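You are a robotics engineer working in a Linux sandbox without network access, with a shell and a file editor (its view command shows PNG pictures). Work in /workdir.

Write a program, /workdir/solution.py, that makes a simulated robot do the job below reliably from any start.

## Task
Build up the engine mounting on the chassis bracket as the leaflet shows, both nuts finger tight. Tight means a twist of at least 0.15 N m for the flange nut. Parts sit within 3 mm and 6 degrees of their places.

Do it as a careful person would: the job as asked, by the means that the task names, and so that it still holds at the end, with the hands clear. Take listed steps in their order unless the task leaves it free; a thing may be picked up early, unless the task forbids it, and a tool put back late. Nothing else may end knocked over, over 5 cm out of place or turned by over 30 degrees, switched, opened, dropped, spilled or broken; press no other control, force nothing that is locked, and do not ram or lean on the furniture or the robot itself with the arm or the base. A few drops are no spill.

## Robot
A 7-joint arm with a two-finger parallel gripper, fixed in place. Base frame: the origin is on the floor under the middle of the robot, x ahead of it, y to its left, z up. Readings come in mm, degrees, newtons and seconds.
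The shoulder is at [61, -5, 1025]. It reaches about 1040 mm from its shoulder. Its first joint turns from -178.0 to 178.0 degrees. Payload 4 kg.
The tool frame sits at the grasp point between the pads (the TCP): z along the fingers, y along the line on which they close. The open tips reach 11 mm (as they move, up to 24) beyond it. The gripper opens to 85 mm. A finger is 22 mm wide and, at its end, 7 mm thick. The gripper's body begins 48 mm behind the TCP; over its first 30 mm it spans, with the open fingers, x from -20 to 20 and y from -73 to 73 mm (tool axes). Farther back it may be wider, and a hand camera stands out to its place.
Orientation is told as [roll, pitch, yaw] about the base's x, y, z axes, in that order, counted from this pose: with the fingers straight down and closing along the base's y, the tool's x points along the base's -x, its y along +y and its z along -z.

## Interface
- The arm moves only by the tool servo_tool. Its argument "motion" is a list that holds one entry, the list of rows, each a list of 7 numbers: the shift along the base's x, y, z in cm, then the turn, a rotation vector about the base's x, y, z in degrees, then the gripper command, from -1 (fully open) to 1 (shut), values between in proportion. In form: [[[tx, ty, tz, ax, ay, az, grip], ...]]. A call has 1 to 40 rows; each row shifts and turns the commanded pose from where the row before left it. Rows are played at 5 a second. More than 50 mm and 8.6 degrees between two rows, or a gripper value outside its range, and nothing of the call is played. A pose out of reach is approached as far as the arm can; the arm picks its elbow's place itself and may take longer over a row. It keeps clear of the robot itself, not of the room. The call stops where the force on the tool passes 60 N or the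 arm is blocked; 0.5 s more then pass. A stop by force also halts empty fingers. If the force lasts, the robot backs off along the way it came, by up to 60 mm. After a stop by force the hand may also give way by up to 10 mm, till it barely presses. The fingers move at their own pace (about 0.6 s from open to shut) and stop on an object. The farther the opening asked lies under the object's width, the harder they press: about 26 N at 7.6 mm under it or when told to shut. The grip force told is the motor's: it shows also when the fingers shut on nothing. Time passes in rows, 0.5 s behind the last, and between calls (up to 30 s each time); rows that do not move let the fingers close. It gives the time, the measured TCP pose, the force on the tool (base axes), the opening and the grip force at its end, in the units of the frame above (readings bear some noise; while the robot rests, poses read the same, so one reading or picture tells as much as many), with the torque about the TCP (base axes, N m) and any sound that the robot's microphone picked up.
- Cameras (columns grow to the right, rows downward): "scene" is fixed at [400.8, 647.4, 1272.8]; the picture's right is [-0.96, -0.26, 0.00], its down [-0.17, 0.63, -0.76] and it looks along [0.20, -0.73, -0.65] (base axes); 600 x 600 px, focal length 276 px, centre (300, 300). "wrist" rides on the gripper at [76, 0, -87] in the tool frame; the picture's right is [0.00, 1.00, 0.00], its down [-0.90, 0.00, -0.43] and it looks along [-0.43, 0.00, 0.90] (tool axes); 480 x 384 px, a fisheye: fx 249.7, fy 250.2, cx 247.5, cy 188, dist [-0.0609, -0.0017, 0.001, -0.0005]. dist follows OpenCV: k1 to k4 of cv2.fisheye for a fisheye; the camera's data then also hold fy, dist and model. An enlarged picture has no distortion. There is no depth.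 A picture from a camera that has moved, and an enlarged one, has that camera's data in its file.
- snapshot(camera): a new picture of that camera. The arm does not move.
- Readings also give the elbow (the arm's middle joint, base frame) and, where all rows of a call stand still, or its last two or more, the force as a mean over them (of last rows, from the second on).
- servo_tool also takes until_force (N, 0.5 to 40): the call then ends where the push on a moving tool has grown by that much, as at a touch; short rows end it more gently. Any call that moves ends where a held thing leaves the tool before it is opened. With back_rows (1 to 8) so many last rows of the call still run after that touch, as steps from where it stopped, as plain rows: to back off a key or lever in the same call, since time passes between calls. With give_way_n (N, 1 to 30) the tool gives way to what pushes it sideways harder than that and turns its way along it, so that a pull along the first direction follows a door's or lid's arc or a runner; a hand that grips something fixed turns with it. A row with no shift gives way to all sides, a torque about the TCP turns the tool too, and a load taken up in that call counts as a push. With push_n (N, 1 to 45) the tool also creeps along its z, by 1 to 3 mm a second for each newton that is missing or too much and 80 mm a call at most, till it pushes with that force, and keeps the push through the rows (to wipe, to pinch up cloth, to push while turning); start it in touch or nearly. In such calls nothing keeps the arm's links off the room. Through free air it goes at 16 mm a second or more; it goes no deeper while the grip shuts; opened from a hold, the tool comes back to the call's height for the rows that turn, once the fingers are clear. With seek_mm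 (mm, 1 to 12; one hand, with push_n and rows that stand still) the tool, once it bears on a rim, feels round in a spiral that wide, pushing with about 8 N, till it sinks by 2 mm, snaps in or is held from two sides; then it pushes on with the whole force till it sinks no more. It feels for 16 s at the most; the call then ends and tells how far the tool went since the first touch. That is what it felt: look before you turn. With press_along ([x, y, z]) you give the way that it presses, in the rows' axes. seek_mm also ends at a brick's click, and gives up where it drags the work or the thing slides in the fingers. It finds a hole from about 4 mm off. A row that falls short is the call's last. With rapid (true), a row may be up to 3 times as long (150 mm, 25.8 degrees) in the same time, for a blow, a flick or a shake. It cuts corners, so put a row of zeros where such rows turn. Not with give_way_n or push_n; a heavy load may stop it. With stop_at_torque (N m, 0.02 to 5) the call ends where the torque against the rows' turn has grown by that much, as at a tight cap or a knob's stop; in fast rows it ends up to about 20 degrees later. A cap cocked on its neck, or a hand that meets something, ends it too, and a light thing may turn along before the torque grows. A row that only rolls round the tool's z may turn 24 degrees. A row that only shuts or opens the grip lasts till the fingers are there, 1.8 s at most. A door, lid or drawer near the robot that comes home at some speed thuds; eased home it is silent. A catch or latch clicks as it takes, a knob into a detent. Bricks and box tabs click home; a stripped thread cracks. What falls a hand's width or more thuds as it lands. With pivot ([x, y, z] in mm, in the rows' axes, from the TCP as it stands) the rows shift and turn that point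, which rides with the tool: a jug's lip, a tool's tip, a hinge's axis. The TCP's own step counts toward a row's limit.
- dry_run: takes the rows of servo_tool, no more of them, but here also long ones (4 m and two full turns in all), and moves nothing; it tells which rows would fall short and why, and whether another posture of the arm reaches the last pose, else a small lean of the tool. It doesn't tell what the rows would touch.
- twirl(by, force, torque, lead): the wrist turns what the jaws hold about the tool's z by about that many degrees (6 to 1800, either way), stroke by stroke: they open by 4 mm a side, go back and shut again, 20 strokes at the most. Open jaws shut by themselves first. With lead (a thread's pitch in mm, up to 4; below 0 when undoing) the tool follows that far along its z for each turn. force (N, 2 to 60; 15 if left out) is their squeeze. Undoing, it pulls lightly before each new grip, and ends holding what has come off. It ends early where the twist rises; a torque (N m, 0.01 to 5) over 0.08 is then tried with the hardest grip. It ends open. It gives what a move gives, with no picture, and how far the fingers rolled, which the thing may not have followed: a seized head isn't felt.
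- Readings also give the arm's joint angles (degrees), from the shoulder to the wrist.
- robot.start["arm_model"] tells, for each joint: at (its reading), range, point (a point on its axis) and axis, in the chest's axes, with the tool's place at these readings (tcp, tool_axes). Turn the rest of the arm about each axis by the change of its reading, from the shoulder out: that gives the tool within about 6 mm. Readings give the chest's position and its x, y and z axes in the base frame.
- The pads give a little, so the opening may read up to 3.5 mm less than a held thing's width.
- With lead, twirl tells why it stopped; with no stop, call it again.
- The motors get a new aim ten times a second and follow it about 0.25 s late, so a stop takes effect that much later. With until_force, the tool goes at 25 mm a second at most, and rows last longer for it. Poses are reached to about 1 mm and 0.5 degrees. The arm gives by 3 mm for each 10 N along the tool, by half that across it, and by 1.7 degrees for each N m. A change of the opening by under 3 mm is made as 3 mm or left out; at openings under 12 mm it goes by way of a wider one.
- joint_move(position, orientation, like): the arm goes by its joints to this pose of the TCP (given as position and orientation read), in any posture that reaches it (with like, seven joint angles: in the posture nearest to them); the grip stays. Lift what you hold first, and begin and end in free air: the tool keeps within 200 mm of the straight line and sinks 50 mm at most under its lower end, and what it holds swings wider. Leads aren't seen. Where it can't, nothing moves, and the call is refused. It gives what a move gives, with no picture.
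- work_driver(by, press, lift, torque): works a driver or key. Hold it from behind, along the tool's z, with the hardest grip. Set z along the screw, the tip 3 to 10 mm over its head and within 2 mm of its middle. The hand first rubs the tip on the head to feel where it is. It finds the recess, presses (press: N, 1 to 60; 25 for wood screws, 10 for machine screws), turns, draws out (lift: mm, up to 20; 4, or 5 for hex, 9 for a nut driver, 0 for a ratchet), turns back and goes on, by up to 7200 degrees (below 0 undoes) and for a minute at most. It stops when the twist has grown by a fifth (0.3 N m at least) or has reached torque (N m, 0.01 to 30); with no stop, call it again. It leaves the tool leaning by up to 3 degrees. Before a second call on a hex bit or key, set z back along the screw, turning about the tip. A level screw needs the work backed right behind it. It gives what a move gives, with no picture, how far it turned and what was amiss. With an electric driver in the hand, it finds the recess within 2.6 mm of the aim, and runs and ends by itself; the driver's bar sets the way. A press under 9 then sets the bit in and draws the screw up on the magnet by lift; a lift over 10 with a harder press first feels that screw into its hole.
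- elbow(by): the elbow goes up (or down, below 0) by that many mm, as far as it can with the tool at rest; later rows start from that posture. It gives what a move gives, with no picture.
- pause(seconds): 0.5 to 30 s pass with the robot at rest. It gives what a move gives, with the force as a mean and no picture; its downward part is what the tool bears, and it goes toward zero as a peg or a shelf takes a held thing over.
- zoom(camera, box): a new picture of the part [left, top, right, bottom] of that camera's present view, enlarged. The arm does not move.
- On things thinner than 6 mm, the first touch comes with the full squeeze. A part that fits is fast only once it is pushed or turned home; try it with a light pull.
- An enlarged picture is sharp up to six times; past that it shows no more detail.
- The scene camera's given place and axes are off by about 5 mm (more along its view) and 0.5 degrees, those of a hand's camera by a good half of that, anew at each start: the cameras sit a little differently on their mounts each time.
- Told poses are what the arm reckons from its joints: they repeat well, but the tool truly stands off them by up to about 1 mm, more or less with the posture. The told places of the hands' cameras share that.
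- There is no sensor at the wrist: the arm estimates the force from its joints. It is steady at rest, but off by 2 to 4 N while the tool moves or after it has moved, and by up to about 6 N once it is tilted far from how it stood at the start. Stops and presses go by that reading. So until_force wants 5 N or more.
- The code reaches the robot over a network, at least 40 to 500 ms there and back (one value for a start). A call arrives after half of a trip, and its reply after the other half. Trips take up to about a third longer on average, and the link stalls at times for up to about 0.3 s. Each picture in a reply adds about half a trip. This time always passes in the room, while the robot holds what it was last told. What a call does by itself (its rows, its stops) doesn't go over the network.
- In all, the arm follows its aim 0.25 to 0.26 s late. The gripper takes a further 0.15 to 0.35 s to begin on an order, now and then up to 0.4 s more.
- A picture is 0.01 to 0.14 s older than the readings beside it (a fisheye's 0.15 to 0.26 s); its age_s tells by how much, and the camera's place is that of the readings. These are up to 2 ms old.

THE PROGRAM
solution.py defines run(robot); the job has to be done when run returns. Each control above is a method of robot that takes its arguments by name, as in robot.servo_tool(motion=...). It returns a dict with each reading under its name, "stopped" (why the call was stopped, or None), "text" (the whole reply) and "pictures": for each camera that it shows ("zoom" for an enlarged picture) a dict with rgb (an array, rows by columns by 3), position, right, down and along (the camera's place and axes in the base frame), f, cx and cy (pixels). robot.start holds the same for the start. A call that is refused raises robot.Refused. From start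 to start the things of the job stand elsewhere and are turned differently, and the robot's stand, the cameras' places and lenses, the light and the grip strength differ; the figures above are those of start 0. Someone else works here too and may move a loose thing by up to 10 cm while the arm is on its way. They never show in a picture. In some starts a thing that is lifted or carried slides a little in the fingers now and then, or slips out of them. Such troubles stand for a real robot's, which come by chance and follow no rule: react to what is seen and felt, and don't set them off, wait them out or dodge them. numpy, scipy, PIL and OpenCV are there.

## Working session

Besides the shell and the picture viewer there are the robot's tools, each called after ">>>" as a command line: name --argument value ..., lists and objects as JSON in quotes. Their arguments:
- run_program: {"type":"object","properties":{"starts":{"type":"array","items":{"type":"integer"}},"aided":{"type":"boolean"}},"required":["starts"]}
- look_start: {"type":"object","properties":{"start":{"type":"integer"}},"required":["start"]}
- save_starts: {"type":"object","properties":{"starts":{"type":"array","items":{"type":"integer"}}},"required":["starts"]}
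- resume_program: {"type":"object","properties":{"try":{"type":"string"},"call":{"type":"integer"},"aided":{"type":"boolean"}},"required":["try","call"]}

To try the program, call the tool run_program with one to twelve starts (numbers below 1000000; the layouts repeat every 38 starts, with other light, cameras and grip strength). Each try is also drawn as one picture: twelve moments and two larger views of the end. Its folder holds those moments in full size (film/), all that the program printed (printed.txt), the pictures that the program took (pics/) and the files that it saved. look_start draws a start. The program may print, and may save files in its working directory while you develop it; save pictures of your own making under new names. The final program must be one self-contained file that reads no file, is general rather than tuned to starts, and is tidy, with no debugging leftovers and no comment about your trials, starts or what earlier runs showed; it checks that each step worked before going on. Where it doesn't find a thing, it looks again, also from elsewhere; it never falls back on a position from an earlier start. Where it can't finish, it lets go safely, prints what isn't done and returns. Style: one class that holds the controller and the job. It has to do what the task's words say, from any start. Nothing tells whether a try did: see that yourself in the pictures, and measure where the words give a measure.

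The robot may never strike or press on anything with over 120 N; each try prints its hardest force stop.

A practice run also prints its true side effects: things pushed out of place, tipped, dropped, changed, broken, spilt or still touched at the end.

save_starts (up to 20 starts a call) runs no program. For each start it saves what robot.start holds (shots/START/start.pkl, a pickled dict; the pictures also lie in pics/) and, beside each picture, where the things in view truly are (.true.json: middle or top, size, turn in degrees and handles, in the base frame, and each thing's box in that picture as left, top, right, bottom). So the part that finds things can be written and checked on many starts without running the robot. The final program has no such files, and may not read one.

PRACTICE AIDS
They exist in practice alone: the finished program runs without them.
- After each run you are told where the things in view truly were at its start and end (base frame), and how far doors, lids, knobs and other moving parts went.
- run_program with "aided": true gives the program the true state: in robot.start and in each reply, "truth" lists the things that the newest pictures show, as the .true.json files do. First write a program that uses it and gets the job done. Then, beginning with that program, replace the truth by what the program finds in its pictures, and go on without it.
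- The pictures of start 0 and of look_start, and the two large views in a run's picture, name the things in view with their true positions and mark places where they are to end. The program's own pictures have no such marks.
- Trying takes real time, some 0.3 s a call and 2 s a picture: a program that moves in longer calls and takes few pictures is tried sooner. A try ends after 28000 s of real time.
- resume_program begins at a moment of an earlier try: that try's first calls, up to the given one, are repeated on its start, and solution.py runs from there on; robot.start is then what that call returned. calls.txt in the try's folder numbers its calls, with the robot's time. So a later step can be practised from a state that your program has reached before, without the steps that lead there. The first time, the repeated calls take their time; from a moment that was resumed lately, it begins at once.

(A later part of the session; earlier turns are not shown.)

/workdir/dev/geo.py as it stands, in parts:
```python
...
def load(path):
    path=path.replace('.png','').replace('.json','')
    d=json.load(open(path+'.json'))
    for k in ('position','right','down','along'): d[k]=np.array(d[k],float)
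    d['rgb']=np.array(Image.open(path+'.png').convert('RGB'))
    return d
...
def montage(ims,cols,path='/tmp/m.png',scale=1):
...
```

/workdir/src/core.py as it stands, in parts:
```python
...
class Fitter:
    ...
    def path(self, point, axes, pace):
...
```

```bash
cd /workdir && ls -la . src dev runs | head -100 && cat src/core.py
```

```text
.:
total 48
drwxr-xr-x  8 agent agent  4096 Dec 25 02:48 .
drwxr-xr-x 22 root  root   4096 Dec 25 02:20 ..
drwxr-xr-x  2 agent agent  4096 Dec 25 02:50 dev
drwxr-xr-x  2 agent agent  4096 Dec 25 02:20 pics
drwxr-xr-x 33 agent agent  4096 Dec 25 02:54 runs
drwxr-xr-x 22 agent agent  4096 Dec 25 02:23 shots
-rw-r--r--  1 agent agent 13758 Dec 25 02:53 solution.py
drwxr-xr-x  2 agent agent  4096 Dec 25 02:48 src
drwxr-xr-x  3 agent agent  4096 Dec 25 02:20 start0

dev:
total 218772
drwxr-xr-x 2 agent agent      4096 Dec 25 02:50 .
drwxr-xr-x 8 agent agent      4096 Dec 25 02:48 ..
-rw-r--r-- 1 agent agent 223971698 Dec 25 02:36 V0.pkl
-rw-r--r-- 1 agent agent      1946 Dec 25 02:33 ba.py
-rw-r--r-- 1 agent agent       952 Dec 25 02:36 ba0.npy
-rw-r--r-- 1 agent agent       918 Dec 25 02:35 ba2.py
-rw-r--r-- 1 agent agent      1333 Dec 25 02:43 ba3.py
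-rw-r--r-- 1 agent agent      2444 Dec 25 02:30 base.py
-rw-r--r-- 1 agent agent      3772 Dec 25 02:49 det.py
-rw-r--r-- 1 agent agent      1446 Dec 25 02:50 det2.py
-rw-r--r-- 1 agent agent      2463 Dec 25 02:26 geo.py
-rw-r--r-- 1 agent agent      2694 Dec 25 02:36 prof.py

runs:
total 132
drwxr-xr-x 33 agent agent 4096 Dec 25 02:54 .
drwxr-xr-x  8 agent agent 4096 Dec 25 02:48 ..
drwxr-xr-x  3 agent agent 4096 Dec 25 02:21 001_start0
drwxr-xr-x  4 agent agent 4096 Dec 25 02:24 003_start0
drwxr-xr-x  4 agent agent 4096 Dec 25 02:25 004_start3
drwxr-xr-x  4 agent agent 4096 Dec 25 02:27 005_start0
drwxr-xr-x  4 agent agent 4096 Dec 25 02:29 006_start0
drwxr-xr-x  4 agent agent 4096 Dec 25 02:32 007_start0
drwxr-xr-x  4 agent agent 4096 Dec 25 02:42 008_start0
drwxr-xr-x  4 agent agent 4096 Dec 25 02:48 009_start0
drwxr-xr-x  4 agent agent 4096 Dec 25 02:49 009_start1
drwxr-xr-x  4 agent agent 4096 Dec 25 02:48 009_start11
drwxr-xr-x  4 agent agent 4096 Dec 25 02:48 009_start12
drwxr-xr-x  4 agent agent 4096 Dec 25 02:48 009_start14
drwxr-xr-x  4 agent agent 4096 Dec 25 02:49 009_start15
drwxr-xr-x  4 agent agent 4096 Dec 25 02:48 009_start19
drwxr-xr-x  4 agent agent 4096 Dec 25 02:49 009_start2
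drwxr-xr-x  4 agent agent 4096 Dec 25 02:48 009_start3
drwxr-xr-x  4 agent agent 4096 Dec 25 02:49 009_start4
drwxr-xr-x  4 agent agent 4096 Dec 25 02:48 009_start5
drwxr-xr-x  4 agent agent 4096 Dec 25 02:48 009_start6
drwxr-xr-x  4 agent agent 4096 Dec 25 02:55 010_start0
drwxr-xr-x  4 agent agent 4096 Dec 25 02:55 010_start1
drwxr-xr-x  4 agent agent 4096 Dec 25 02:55 010_start11
drwxr-xr-x  4 agent agent 4096 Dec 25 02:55 010_start12
drwxr-xr-x  4 agent agent 4096 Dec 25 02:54 010_start14
drwxr-xr-x  4 agent agent 4096 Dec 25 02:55 010_start15
drwxr-xr-x  4 agent agent 4096 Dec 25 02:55 010_start19
drwxr-xr-x  4 agent agent 4096 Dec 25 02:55 010_start2
drwxr-xr-x  4 agent agent 4096 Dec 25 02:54 010_start3
drwxr-xr-x  4 agent agent 4096 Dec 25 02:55 010_start4
drwxr-xr-x  4 agent agent 4096 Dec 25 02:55 010_start5
drwxr-xr-x  4 agent agent 4096 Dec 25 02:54 010_start6

src:
total 24
drwxr-xr-x 2 agent agent  4096 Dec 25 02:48 .
drwxr-xr-x 8 agent agent  4096 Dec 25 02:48 ..
-rw-r--r-- 1 agent agent 13099 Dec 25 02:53 core.py
import cv2
import numpy as np
from scipy.spatial.transform import Rotation

UP = np.array([0.0, 0.0, 1.0])
TILES = [(-0.53, 0.53, -0.92, 0.14), (-1.51, -0.45, -0.92, 0.14), (0.45, 1.51, -0.92, 0.14)]


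def spin(axis, degrees):
    return Rotation.from_rotvec(np.asarray(axis, float) * degrees, degrees=True).as_matrix()


def wrap(degrees):
    return (degrees + 180.0) % 360.0 - 180.0


def flat(degrees):
    return np.array([np.cos(np.radians(degrees)), np.sin(np.radians(degrees)), 0.0])


def bearing(v):
    return float(np.degrees(np.arctan2(v[1], v[0])))


class Fitter:
    def __init__(self, robot):
        self.robot = robot
        self.reading = robot.start
        self.aim, self.aim_axes = self.position, self.axes
        self.grip = -1.0
        self.lens = robot.start["pictures"]["wrist"]
        model = robot.start["arm_model"]
        shoulder, elbow, wrist = (np.array(model["point"][i], float) for i in (1, 3, 5))
        self.shoulder = shoulder + robot.start["chest position"]
        self.upper_arm = np.linalg.norm(elbow - shoulder)
        self.forearm = np.linalg.norm(wrist - elbow)
        self.hand_length = np.linalg.norm(model["tcp"] - wrist)
        lens_axes = np.array([self.lens[k] for k in ("right", "down", "along")], float).T
        self.mount = self.axes.T @ (self.lens["position"] - self.position), self.axes.T @ lens_axes
        self.mount_error = np.zeros(6)

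    @property
    def position(self):
        return np.array(self.reading["position"], float)

    @property
    def axes(self):
        turn = Rotation.from_euler("xyz", self.reading["orientation"], degrees=True)
        return turn.as_matrix() @ np.diag([-1.0, 1.0, -1.0])

    @staticmethod
    def hand_axes(heading, lean=0.0):
        return spin(UP, heading) @ spin([0, 1, 0], -lean) @ np.diag([1.0, -1.0, -1.0])

    @staticmethod
    def heading(axes):
        return bearing(axes[:, 1]) + 90.0

    def azimuth(self, point):
        return bearing(point[:2] - self.shoulder[:2])

    def path(self, point, axes, pace):
        twist = wrap(self.heading(self.aim_axes) - self.azimuth(self.aim))
        joint = self.reading["joint angles"][6]
        twist = joint + wrap(twist - joint)
        swing = (wrap(self.heading(axes) - self.azimuth(point)) - twist
                 + wrap(self.azimuth(point) - self.azimuth(self.aim)))
        rest = Rotation.from_matrix(spin(UP, -swing) @ axes @ self.aim_axes.T).as_rotvec(degrees=True)
        steps = max(np.linalg.norm(point - self.aim) / pace, (abs(swing) + np.linalg.norm(rest)) / 7.0)
        shares = np.linspace(0, 1, int(np.ceil(steps + 1e-6)) + 1)[1:]
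        return [(self.aim + s * (point - self.aim), spin(UP, s * swing) @ spin(rest, s) @ self.aim_axes)
                for s in shares]

    def move(self, point, axes=None, pace=30.0, rest=3, **options):
        point = np.array(point, float)
        poses = self.path(point, self.aim_axes if axes is None else axes, pace)
        poses += poses[-1:] * rest
        for first in range(0, len(poses), 40):
            rows = []
            for there, turned in poses[first:first + 40]:
                turn = Rotation.from_matrix(turned @ self.aim_axes.T).as_rotvec(degrees=True)
                rows.append([float(v) for v in (*(there - self.aim) / 10, *turn, self.grip)])
                self.aim, self.aim_axes = there, turned
            self.reading = self.robot.servo_tool(motion=[rows], **options)
            if self.reading["stopped"] or np.linalg.norm(self.position - self.aim) > 15:
                self.aim, self.aim_axes = self.position, self.axes
                return False
        return True

    def zoom(self, window):
        x0, x1, y0, y1 = window
        run = np.linspace(0, 1, 9)
        xs, ys = x0 + (x1 - x0) * run, y0 + (y1 - y0) * run
        lens = self.lens
        matrix = np.array([[lens["f"], 0, lens["cx"]], [0, lens.get("fy", lens["f"]), lens["cy"]], [0, 0, 1]])

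        def pixels(x, y):
            points = np.stack(np.broadcast_arrays(x, y), -1)[None].astype(float)
            return cv2.fisheye.distortPoints(points, matrix, np.array(lens["dist"], float))[0]

        height, width = lens["rgb"].shape[:2]
        box = [pixels(x0, ys)[:, 0].max(), pixels(xs, y0)[:, 1].max(),
               pixels(x1, ys)[:, 0].min(), pixels(xs, y1)[:, 1].min()]
        box = np.clip(np.round(box), 0, [width, height] * 2).astype(int).tolist()
        shot = self.robot.zoom(camera="wrist", box=box)["pictures"]["zoom"]
        told = Rotation.from_matrix(np.array([shot[k] for k in ("right", "down", "along")]).T).as_matrix()
        picture = dict(rgb=shot["rgb"], told=(np.array(shot["position"], float), told),
                       K=np.array([[shot["f"], 0, shot["cx"] - 0.5], [0, shot["f"], shot["cy"] - 0.5], [0, 0, 1]]),
                       hand=(self.position, self.axes, self.reading["gripper_width"]))
        return self.place_camera(picture, self.mount_error)

    @staticmethod
    def place_camera(picture, error):
        place, axes = picture["told"]
        picture["eye"], picture["axes"] = place + axes @ error[:3], axes @ spin(error[3:], 1.0)
        return picture

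    def reach_margin(self, point, axes):
        wrist = point - self.hand_length * axes[:, 2] - self.shoulder
        span = np.linalg.norm(wrist)
        return min(self.upper_arm + self.forearm - 15.0 - span, span - 275.0)

    def sweep(self, eye, heading, lean, windows=TILES):
        axes = self.hand_axes(heading, lean)
        point = eye - axes @ self.mount[0]
        while self.reach_margin(point, axes) < 10 and np.linalg.norm(point[:2] - self.shoulder[:2]) > 450:
            point -= 10 * flat(self.azimuth(point))
        ok = self.move(point, axes, pace=40)
        print('sweep', ok, point.round(), round(heading), lean, self.reading['joint angles'], self.reading['stopped'])
        return [self.zoom(window) for window in windows]

    def stereo(self, eye, heading, lean):
        return [self.sweep(eye + side * 25 * flat(heading + 90), heading, lean) for side in (-1, 1)]

    @staticmethod
    def grid(middle, half, scale):
        half = np.broadcast_to(half, 2)
        return np.array(middle[:2]) - half, scale, tuple(int(2 * h * scale) + 1 for h in half)

    @staticmethod
    def rectify(picture, image, level, grid):
        corner, scale, size = grid
        plane = np.diag([1 / scale, 1 / scale, 0.0])
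        plane[:, 2] = np.r_[corner, level] - picture["eye"]
        warp = picture["K"] @ picture["axes"].T @ plane
        inside = np.zeros(image.shape[:2], np.uint8)
        inside[3:-3, 3:-3] = 1
        seen = cv2.warpPerspective(inside, warp, size, flags=cv2.WARP_INVERSE_MAP | cv2.INTER_NEAREST)
        seen &= warp[2, 0] * np.arange(size[0]) + warp[2, 1] * np.arange(size[1])[:, None] + warp[2, 2] > 0
        return cv2.warpPerspective(image, warp, size, flags=cv2.WARP_INVERSE_MAP | cv2.INTER_LINEAR,
                                   borderMode=cv2.BORDER_REPLICATE), seen

    @staticmethod
    def shades(picture):
        if "shades" not in picture:
            picture["shades"] = cv2.GaussianBlur(np.log(picture["rgb"].astype(np.float32) + 15), (0, 0), 0.7)
        return picture["shades"]

    def edge_field(self, pictures, level, grid):
        total = np.zeros(grid[2][::-1] + (2,), np.float32)
        count = np.zeros(grid[2][::-1], np.float32)
        mean = np.full((1, 3), 1 / 3, np.float32)
        for picture in pictures:
            image, seen = self.rectify(picture, self.shades(picture), level, grid)
            x, y, w, h = cv2.boundingRect(seen)
            if min(w, h) < 3:
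                continue
            part = np.s_[y:y + h, x:x + w]
            gx, gy = (cv2.Scharr(image[part], cv2.CV_32F, i, 1 - i, scale=1 / 32) for i in (1, 0))
            xx, yy, xy = (cv2.transform(product, mean) for product in (gx * gx, gy * gy, gx * gy))
            weight = seen[part] / (xx + yy + 0.05 ** 2)
            total[part] += np.dstack([(xx - yy) * weight, 2 * xy * weight])
            count[part] += seen[part]
        return total / np.maximum(count, min(2, len(pictures)))[..., None]

    @staticmethod
    def correlate(field, weights, normals):
        weights = weights / weights.sum()
        return sum(cv2.filter2D(field[..., i], -1, (weights * part(2 * normals)).astype(np.float32),
                                borderType=cv2.BORDER_CONSTANT) for i, part in enumerate((np.cos, np.sin)))

    def ring_score(self, field, radius, scale):
        n = int(radius * scale) + 2
        y, x = np.mgrid[-n:n + 1, -n:n + 1]
        return self.correlate(field, np.maximum(0, 1 - abs(np.hypot(x, y) - radius * scale)), np.arctan2(y, x))

    def box_score(self, field, half, angle, scale):
        n = int(np.hypot(*half) * scale) + 2
        y, x = np.mgrid[-n:n + 1, -n:n + 1]
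        c, s, _ = flat(angle)
        along, across = abs(c * x + s * y) - half[0] * scale, abs(c * y - s * x) - half[1] * scale
        ends = along > across
        weights = np.maximum(0, 1 - abs(np.maximum(along, across))) * np.where(ends, 2, 1)
        return self.correlate(field, weights, np.radians(angle + np.where(ends, 0, 90)))

    @staticmethod
    def peaks(score, grid, least, apart, most=30):
        score, found = score.copy(), []
        while len(found) < most:
            _, best, _, cell = cv2.minMaxLoc(score)
            if best < least:
                break
            found.append((best, grid[0] + np.array(cell) / grid[1]))
            cv2.circle(score, cell, int(apart * grid[1]), -1.0, -1)
        return found

    @staticmethod
    def matched_pixels(a, b):
        for picture in (a, b):
            if "marks" not in picture:
                grey = cv2.cvtColor(picture["rgb"], cv2.COLOR_RGB2GRAY)
                keys, looks = cv2.SIFT_create(1200, contrastThreshold=0.01).detectAndCompute(grey, None)
                picture["marks"] = np.array([key.pt for key in keys]).reshape(-1, 2) - 0.25, looks
        if min(len(a["marks"][0]), len(b["marks"][0])) < 2:
            return np.zeros((0, 2)), np.zeros((0, 2))
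        pairs = [(m.queryIdx, m.trainIdx) for m, second in cv2.BFMatcher().knnMatch(a["marks"][1], b["marks"][1], 2)
                 if m.distance < 0.75 * second.distance]
        first, second = np.array(pairs, int).reshape(-1, 2).T
        return a["marks"][0][first], b["marks"][0][second]

    def bench_points(self, left, right):
        points = [np.zeros((0, 3))]
        for a, b in zip(left, right):
            pixels = self.matched_pixels(a, b)
            if len(pixels[0]):
                cameras = [p["K"] @ p["axes"].T @ np.c_[np.eye(3), -p["eye"]] for p in (a, b)]
                found = cv2.triangulatePoints(*cameras, pixels[0].T, pixels[1].T)
                points.append((found[:3] / found[3]).T)
        points = np.concatenate(points)
        levels = np.arange(left[0]["eye"][2] - 700, left[0]["eye"][2] - 200)
        close = abs(points[:, 2] - levels[:, None]) < 6
        return points[close[np.argmax(close.sum(1))]]

    def find_bracket(self):
        eye = self.shoulder + 400 * flat(self.azimuth(self.aim))
        eye[2] = self.aim[2] + 150
        for attempt in range(8):
            left, right = self.stereo(eye, self.azimuth(eye), 18.0)
            bench = self.bench_points(left, right)
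            goal = self.shoulder + spin(UP, 25 * (attempt + 1) * (-1) ** attempt) @ (eye - self.shoulder)
            if len(bench) > 40:
                self.level = np.median(bench[:, 2])
                grid = self.grid(eye, 650, 0.7)
                low, high = (self.edge_field(left + right, self.level + h, grid) for h in (6, 20))
                cups = self.ring_score(low, 7, 0.7) + self.ring_score(low, 26.5, 0.7)
                rubbers = self.ring_score(high, 9.8, 0.7) + self.ring_score(high, 23.5, 0.7)
                parts = [spot for _, spot in self.peaks(np.maximum(cups, rubbers) / 2, grid, 0.6, 40)]
                goal = np.mean(parts or bench[:, :2], axis=0)
                grid = self.grid(goal, 330, 0.5)
                low, high = (self.edge_field(left + right, self.level + h, grid) for h in (4, 28))
                best = []
                for angle in np.arange(0, 180, 2.0):
                    score = (0.7 * self.box_score(high, (99.5, 39.5), angle, 0.5)
                             + 0.3 * self.box_score(low, (99.5, 60), angle, 0.5))
                    best += [(value, angle, spot) for value, spot in self.peaks(score, grid, -1, 1, 1)]
                score, angle, spot = max(best, key=lambda entry: entry[0])
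                print('bracket', attempt, len(bench), self.level, len(parts), goal, score, angle, spot)
                if score > 0.55:
                    self.middle = np.r_[spot, self.level]
                    self.inward = angle + 90 if abs(wrap(angle + 90 - self.azimuth(spot))) < 90 else angle - 90
                    return
            radius = np.clip(np.linalg.norm(goal[:2] - self.shoulder[:2]) - 40 + 50 * (attempt % 3 - 1), 330, 560)
            eye[:2] = (self.shoulder + radius * flat(self.azimuth(goal)))[:2]
        raise RuntimeError
```

```bash
cd /workdir && diff src/core.py solution.py; cat dev/geo.py; cat dev/ba3.py; cat dev/prof.py
```

```text
264a265,279
> 
> import pickle
> def run(robot):
>     f = Fitter(robot)
>     f.find_bracket()
>     n, u = flat(f.inward), flat(f.inward + 90)
>     pairs = []
>     for a, b, lean in ((-170, -20, 8), (-20, -20, 8), (130, -20, 8), (80, 0, 30), (-170, 0, 30)):
>         pairs.append(f.stereo(f.middle + a * u + b * n + 370 * UP, f.inward, lean))
>     low = []
>     for side in (90, -90):
>         f.move(f.middle + 260 * UP, f.hand_axes(f.inward + side))
>         low.append(f.sweep(f.middle + 240 * UP + 76 * flat(f.inward + side), f.inward + side, 0))
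>         f.move(f.middle + 260 * UP)
>     pickle.dump(dict(pairs=pairs, low=low, middle=f.middle, inward=f.inward), open('log.pkl', 'wb'))
import json, numpy as np, cv2
from PIL import Image
def load(path):
    path=path.replace('.png','').replace('.json','')
    d=json.load(open(path+'.json'))
    for k in ('position','right','down','along'): d[k]=np.array(d[k],float)
    d['rgb']=np.array(Image.open(path+'.png').convert('RGB'))
    return d
def Rm(p):
    R=np.array([p['right'],p['down'],p['along']],float).T
    u,_,v=np.linalg.svd(R); return u@v
def ray(p,uv):
    uv=np.atleast_2d(np.array(uv,float))
    x=(uv[:,0]-p['cx'])/p['f']; y=(uv[:,1]-p['cy'])/p.get('fy',p['f'])
    if p.get('model')=='fisheye':
        td=np.hypot(x,y); t=td.copy(); k=p['dist']
        for _ in range(10):
            t=td/(1+k[0]*t**2+k[1]*t**4+k[2]*t**6+k[3]*t**8)
        s=np.sin(t)/np.maximum(td,1e-9)
        d=np.stack([x*s,y*s,np.cos(t)],1)
    else:
        d=np.stack([x,y,np.ones_like(x)],1); d/=np.linalg.norm(d,axis=1)[:,None]
    return d@Rm(p).T
def proj(p,P):
    P=np.asarray(P,float); c=(P-p['position'])@Rm(p)
    if p.get('model')=='fisheye':
        r=np.hypot(c[...,0],c[...,1]); t=np.arctan2(r,c[...,2]); k=p['dist']
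        s=t*(1+k[0]*t**2+k[1]*t**4+k[2]*t**6+k[3]*t**8)/np.maximum(r,1e-9)
    else: s=1/c[...,2]
    return np.stack([p['cx']+p['f']*c[...,0]*s,p['cy']+p.get('fy',p['f'])*c[...,1]*s],-1)
def onz(p,uv,z):
    d=ray(p,uv); t=(z-p['position'][2])/d[:,2]
    return p['position']+d*t[:,None]
def tri(obs):
    A=np.zeros((3,3));b=np.zeros(3)
    for p,uv in obs:
        d=ray(p,uv)[0]; M=np.eye(3)-np.outer(d,d); A+=M; b+=M@p['position']
    X=np.linalg.solve(A,b)
    return X,[np.linalg.norm(np.cross(X-p['position'],ray(p,uv)[0])) for p,uv in obs]
def ortho(p,z,x0,x1,y0,y1,s=1.0):
    # picture up = +x, left = +y
    xs=np.arange(x1,x0,-1/s); ys=np.arange(y1,y0,-1/s)
    X,Y=np.meshgrid(xs,ys,indexing='ij')
    uv=proj(p,np.stack([X,Y,np.full_like(X,z)],-1)).astype(np.float32)
    return cv2.remap(p['rgb'],uv[...,0],uv[...,1],cv2.INTER_CUBIC)
def montage(ims,cols,path='/tmp/m.png',scale=1):
    ims=[np.array(i) for i in ims]
    h=max(i.shape[0] for i in ims); w=max(i.shape[1] for i in ims)
    rows=(len(ims)+cols-1)//cols
    W=np.zeros((rows*h,cols*w,3),np.uint8)
    for j,i in enumerate(ims):
        if i.ndim==2: i=np.dstack([i]*3)
        W[j//cols*h:j//cols*h+i.shape[0],j%cols*w:j%cols*w+i.shape[1]]=i
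    if scale!=1: W=cv2.resize(W,None,fx=scale,fy=scale,interpolation=cv2.INTER_AREA if scale<1 else cv2.INTER_CUBIC)
    Image.fromarray(W).save(path)
from ba import *
L=pickle.load(open('../runs/008_start0/log.pkl','rb'))
W=[p for p in L if p['tag']=='wide']
M=matches(W,717.8,8)
x0=np.array([-.97,-1.38,-.66,.01,-.16,.21,717.76])
def res0(x):
    Q=[corrected(p,x[:6]) for p in W]
    return [(onz(Q[i],a,x[6])-onz(Q[j],b,x[6]))[:,:2] for i,j,a,b in M]
print(len(M),sum(len(m[2]) for m in M))
s=least_squares(lambda x:np.concatenate(res0(x)).ravel(),x0,loss='cauchy',f_scale=0.3)
print(s.x.round(2),np.median(abs(s.fun)))
Rc=np.array([[0, 1, 0], [-.9028, 0, -.4302], [-.4302, 0, .9028]]).T
print('tool frame',Rc@s.x[:3], Rc@x0[:3])
# fingers
R0 = np.diag([-1.0, 1.0, -1.0])
ims=[]
for p in L:
    if p['tag']=='fingers':
        q=corrected(p,s.x[:6]); 
        Rt=Rm(p)@Rc.T; tcp=p['position']-Rt@np.array([76,0,-87.])
        ys=np.arange(-55,55,1/8); zs=np.arange(35,-5,-1/8)
        Z,Y=np.meshgrid(zs,ys,indexing='ij')
        uv=(proj(q,tcp+np.stack([11+0*Y,Y,Z],-1)@Rt.T)-0.5).astype(np.float32)
        im=cv2.remap(p['rgb'],uv[...,0],uv[...,1],cv2.INTER_CUBIC)
        w=p['width']; tip=11+np.sqrt(57.15**2-(37.157-(85-w)/2)**2)-43.42
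        cv2.line(im,(0,int((35-tip)*8)),(880,int((35-tip)*8)),(0,255,0),1)
        for sgn in(-1,1): cv2.line(im,(int((55+sgn*w/2)*8),0),(int((55+sgn*w/2)*8),320),(0,255,0),1)
        ims.append(im); print(w, tcp-p['tcp'])
montage(ims,2)
from ba import *
from scipy.ndimage import map_coordinates, gaussian_filter
from scipy.optimize import minimize
def grad(p,s=1.0):
    g=np.log(p['rgb'].astype(np.float32)+12)
    g=cv2.GaussianBlur(g,(0,0),s)
    p['gx']=cv2.Sobel(g,cv2.CV_32F,1,0)/8; p['gy']=cv2.Sobel(g,cv2.CV_32F,0,1)/8
th=np.linspace(0,2*np.pi,90,endpoint=False); E=np.stack([np.cos(th),np.sin(th),0*th],1)
def edge(p,c,r,z):
    r=np.asarray(r)[...,None,None]; z=np.asarray(z)[...,None,None]
    P=np.array([c[0],c[1],0])+r*E+z*np.array([0,0,1.])
    uv=proj(p,P)-0.5; t=np.roll(uv,-1,-2)-np.roll(uv,1,-2); t/=np.linalg.norm(t,axis=-1,keepdims=True)
    u=uv[...,0].reshape(-1,90).astype(np.float32); v=uv[...,1].reshape(-1,90).astype(np.float32)
    t=t.reshape(-1,90,2)
    gx=cv2.remap(p['gx'],u,v,cv2.INTER_LINEAR); gy=cv2.remap(p['gy'],u,v,cv2.INTER_LINEAR)
    gn=np.linalg.norm(gx*t[...,1:]-gy*t[...,:1],axis=-1); gt=np.linalg.norm(gx*t[...,:1]+gy*t[...,1:],axis=-1)
    return np.sqrt(np.maximum(gn-gt,0)).mean(-1).reshape(uv.shape[:-2])
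if __name__=='__main__':
    L=pickle.load(open('../runs/007_start0/log.pkl','rb'))
    x=np.load('ba0.npy'); k=0; V={}
    for i,p in enumerate(L):
        if p['tag']=='wide': k+=1; continue
        if p['tag']=='fingers': continue
        q=corrected(p,x[:6]); q['position']=q['position']+x[7+3*k:10+3*k]; grad(q); V.setdefault(p['tag'],[]).append(q)
    pickle.dump(V,open('V0.pkl','wb'))
    Z=x[6]
    seeds=dict(cupup=[(245,279),(249,250),(252,259),(253,248)],plain=[(241,285),(245,291),(253,298),(253,279)],collar=[(240,274),(268,280),(253,279),(266,271)],cupdn=[(227,270),(255,255),(235,268),(275,251)],nut=[(261,274),(251,281),(240,289),(249,287)],slv=[(231,294),(208,298),(215,366),(246,314)],stud=[(272,323),(266,328),(241,327)])
    ims=[]
    for n,uvs in seeds.items():
        X,e=tri([(p,uv) for p,uv in zip(V[n],uvs)]); Vn=V[n][:len(uvs)]
        rs=np.arange(2,30,0.1)
        sc=lambda c:np.sum(np.sort(sum(edge(p,c,rs,c[2]+0*rs) for p in Vn))[-3:])
        s=minimize(lambda c:-sc(c),X,method='Nelder-Mead',options=dict(initial_simplex=X+np.r_[np.zeros((1,3)),np.eye(3)*0.3],xatol=0.01))
        c=s.x; print(n,X.round(2),np.round(e,2),c.round(2),'h',round(c[2]-Z,2))
        zs=np.arange(-3,max(c[2]-Z+8,26),0.1)
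        S=np.array([sum(edge(p,c,rs,Z+z+0*rs) for p in Vn)/len(Vn) for z in zs])
        from scipy.ndimage import maximum_filter
        pk=np.argwhere((S==maximum_filter(S,(15,7))))
        pk=sorted(pk,key=lambda a:-S[a[0],a[1]])[:9]
        print('   ',[(round(float(rs[b]),1),round(float(zs[a]),1),round(float(S[a,b]),2)) for a,b in pk])
        ims.append((np.clip(S[::-1][:500]/S.max(),0,1)*255).astype(np.uint8))
    montage(ims,7)
```

View /workdir/start0/pics/000_scene.png

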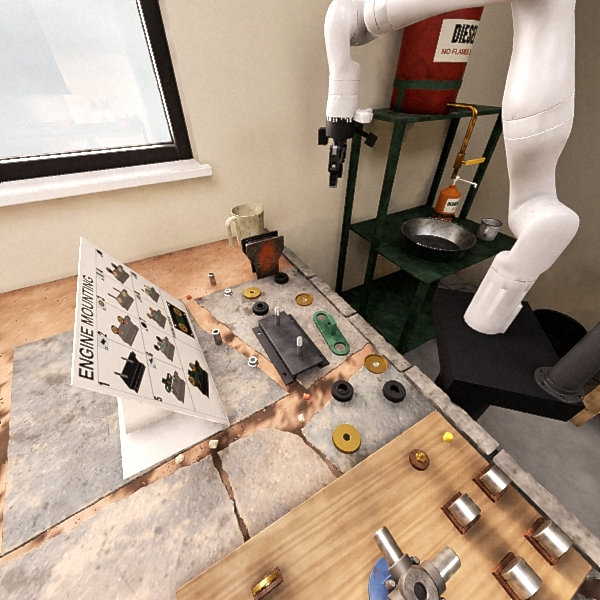

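```bash
cd /workdir && cat > dev/show.py <<'EOF'
import sys,pickle,numpy as np,cv2
sys.path.insert(0,'/workdir/dev'); sys.path.insert(0,'/workdir/src')
from geo import montage
L=pickle.load(open(sys.argv[1],'rb'))
ims=[]
for pair in L['pairs']:
    s=pair[0]
    ims+= [s[1]['rgb'],s[0]['rgb'],s[2]['rgb']]
for s in L['low']: ims+= [s[1]['rgb'],s[0]['rgb'],s[2]['rgb']]
montage(ims,6,scale=0.6)
EOF
python dev/show.py runs/010_start2/log.pkl; cat runs/010_start2/printed.txt; cat runs/010_start2/calls.txt | tail -5
```

```text
sweep True [ 390.  125. 1062.] 26 18.0 [-7.0, -6.0, -22.6, 111.3, -6.5, 56.7, 12.7] None
sweep True [ 368.  170. 1062.] 26 18.0 [-3.6, -6.4, -29.2, 111.3, -3.8, 56.4, 1.4] None
bracket 0 1104 725.0992846129502 5 [ 611.3382739  -114.61246621] 0.4621643126010895 88.0 [ 579.3382739  -188.61246621]
sweep True [ 473. -113. 1062.] -11 18.0 [-21.6, 4.2, -4.9, 101.9, -1.9, 55.9, 6.6] None
sweep True [ 483.  -64. 1062.] -11 18.0 [-15.9, 4.2, -8.3, 102.0, 1.8, 55.8, -4.0] None
bracket 1 1096 714.4400421784128 8 [ 588.9428722  -220.35725422] 0.5899775624275208 90.0 [ 584.9428722  -194.35725422]
sweep True [ 502. -390.  988.] 0 8 [-45.5, 36.5, -1.6, 66.0, -5.1, 71.8, 45.6] None
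sweep True [ 502. -340.  988.] 0 8 [-41.9, 31.7, -1.9, 74.5, -4.7, 67.7, 41.9] None
sweep True [ 502. -240.  988.] 0 8 [-33.2, 24.1, -2.7, 87.1, -3.5, 61.9, 32.3] None
sweep True [ 502. -190.  988.] 0 8 [-28.2, 21.1, -3.4, 91.9, -2.7, 59.8, 26.3] None
sweep True [502. -90. 988.] 0 8 [-17.1, 17.0, -5.3, 97.9, -0.3, 57.2, 12.3] None
sweep True [502. -40. 988.] 0 8 [-11.0, 16.0, -6.4, 99.3, 1.2, 56.7, 4.4] None
sweep True [ 562. -140.  972.] 0 30 [-31.7, 17.4, -11.9, 109.3, -15.7, 26.5, 33.7] None
sweep True [562. -90. 972.] 0 30 [-22.1, 15.4, -9.0, 112.1, -11.4, 24.1, 23.4] None
sweep True [ 562. -390.  972.] 0 30 [-57.3, 35.4, -14.9, 80.1, -18.0, 45.8, 57.1] None
sweep True [ 562. -340.  972.] 0 30 [-54.5, 30.9, -15.4, 88.1, -18.5, 40.9, 54.6] None
sweep True [ 585. -194.  868.] 90 0 [-32.6, 45.3, -22.9, 75.7, 17.9, 62.6, 97.7] None
sweep True [ 584. -194.  868.] -90 0 [-10.8, 43.1, 17.3, 77.2, -13.0, 61.6, -59.9] None
64 60.4 s servo_tool
65 60.5 s zoom
66 60.6 s zoom
67 60.8 s zoom
68 62.8 s servo_tool
```

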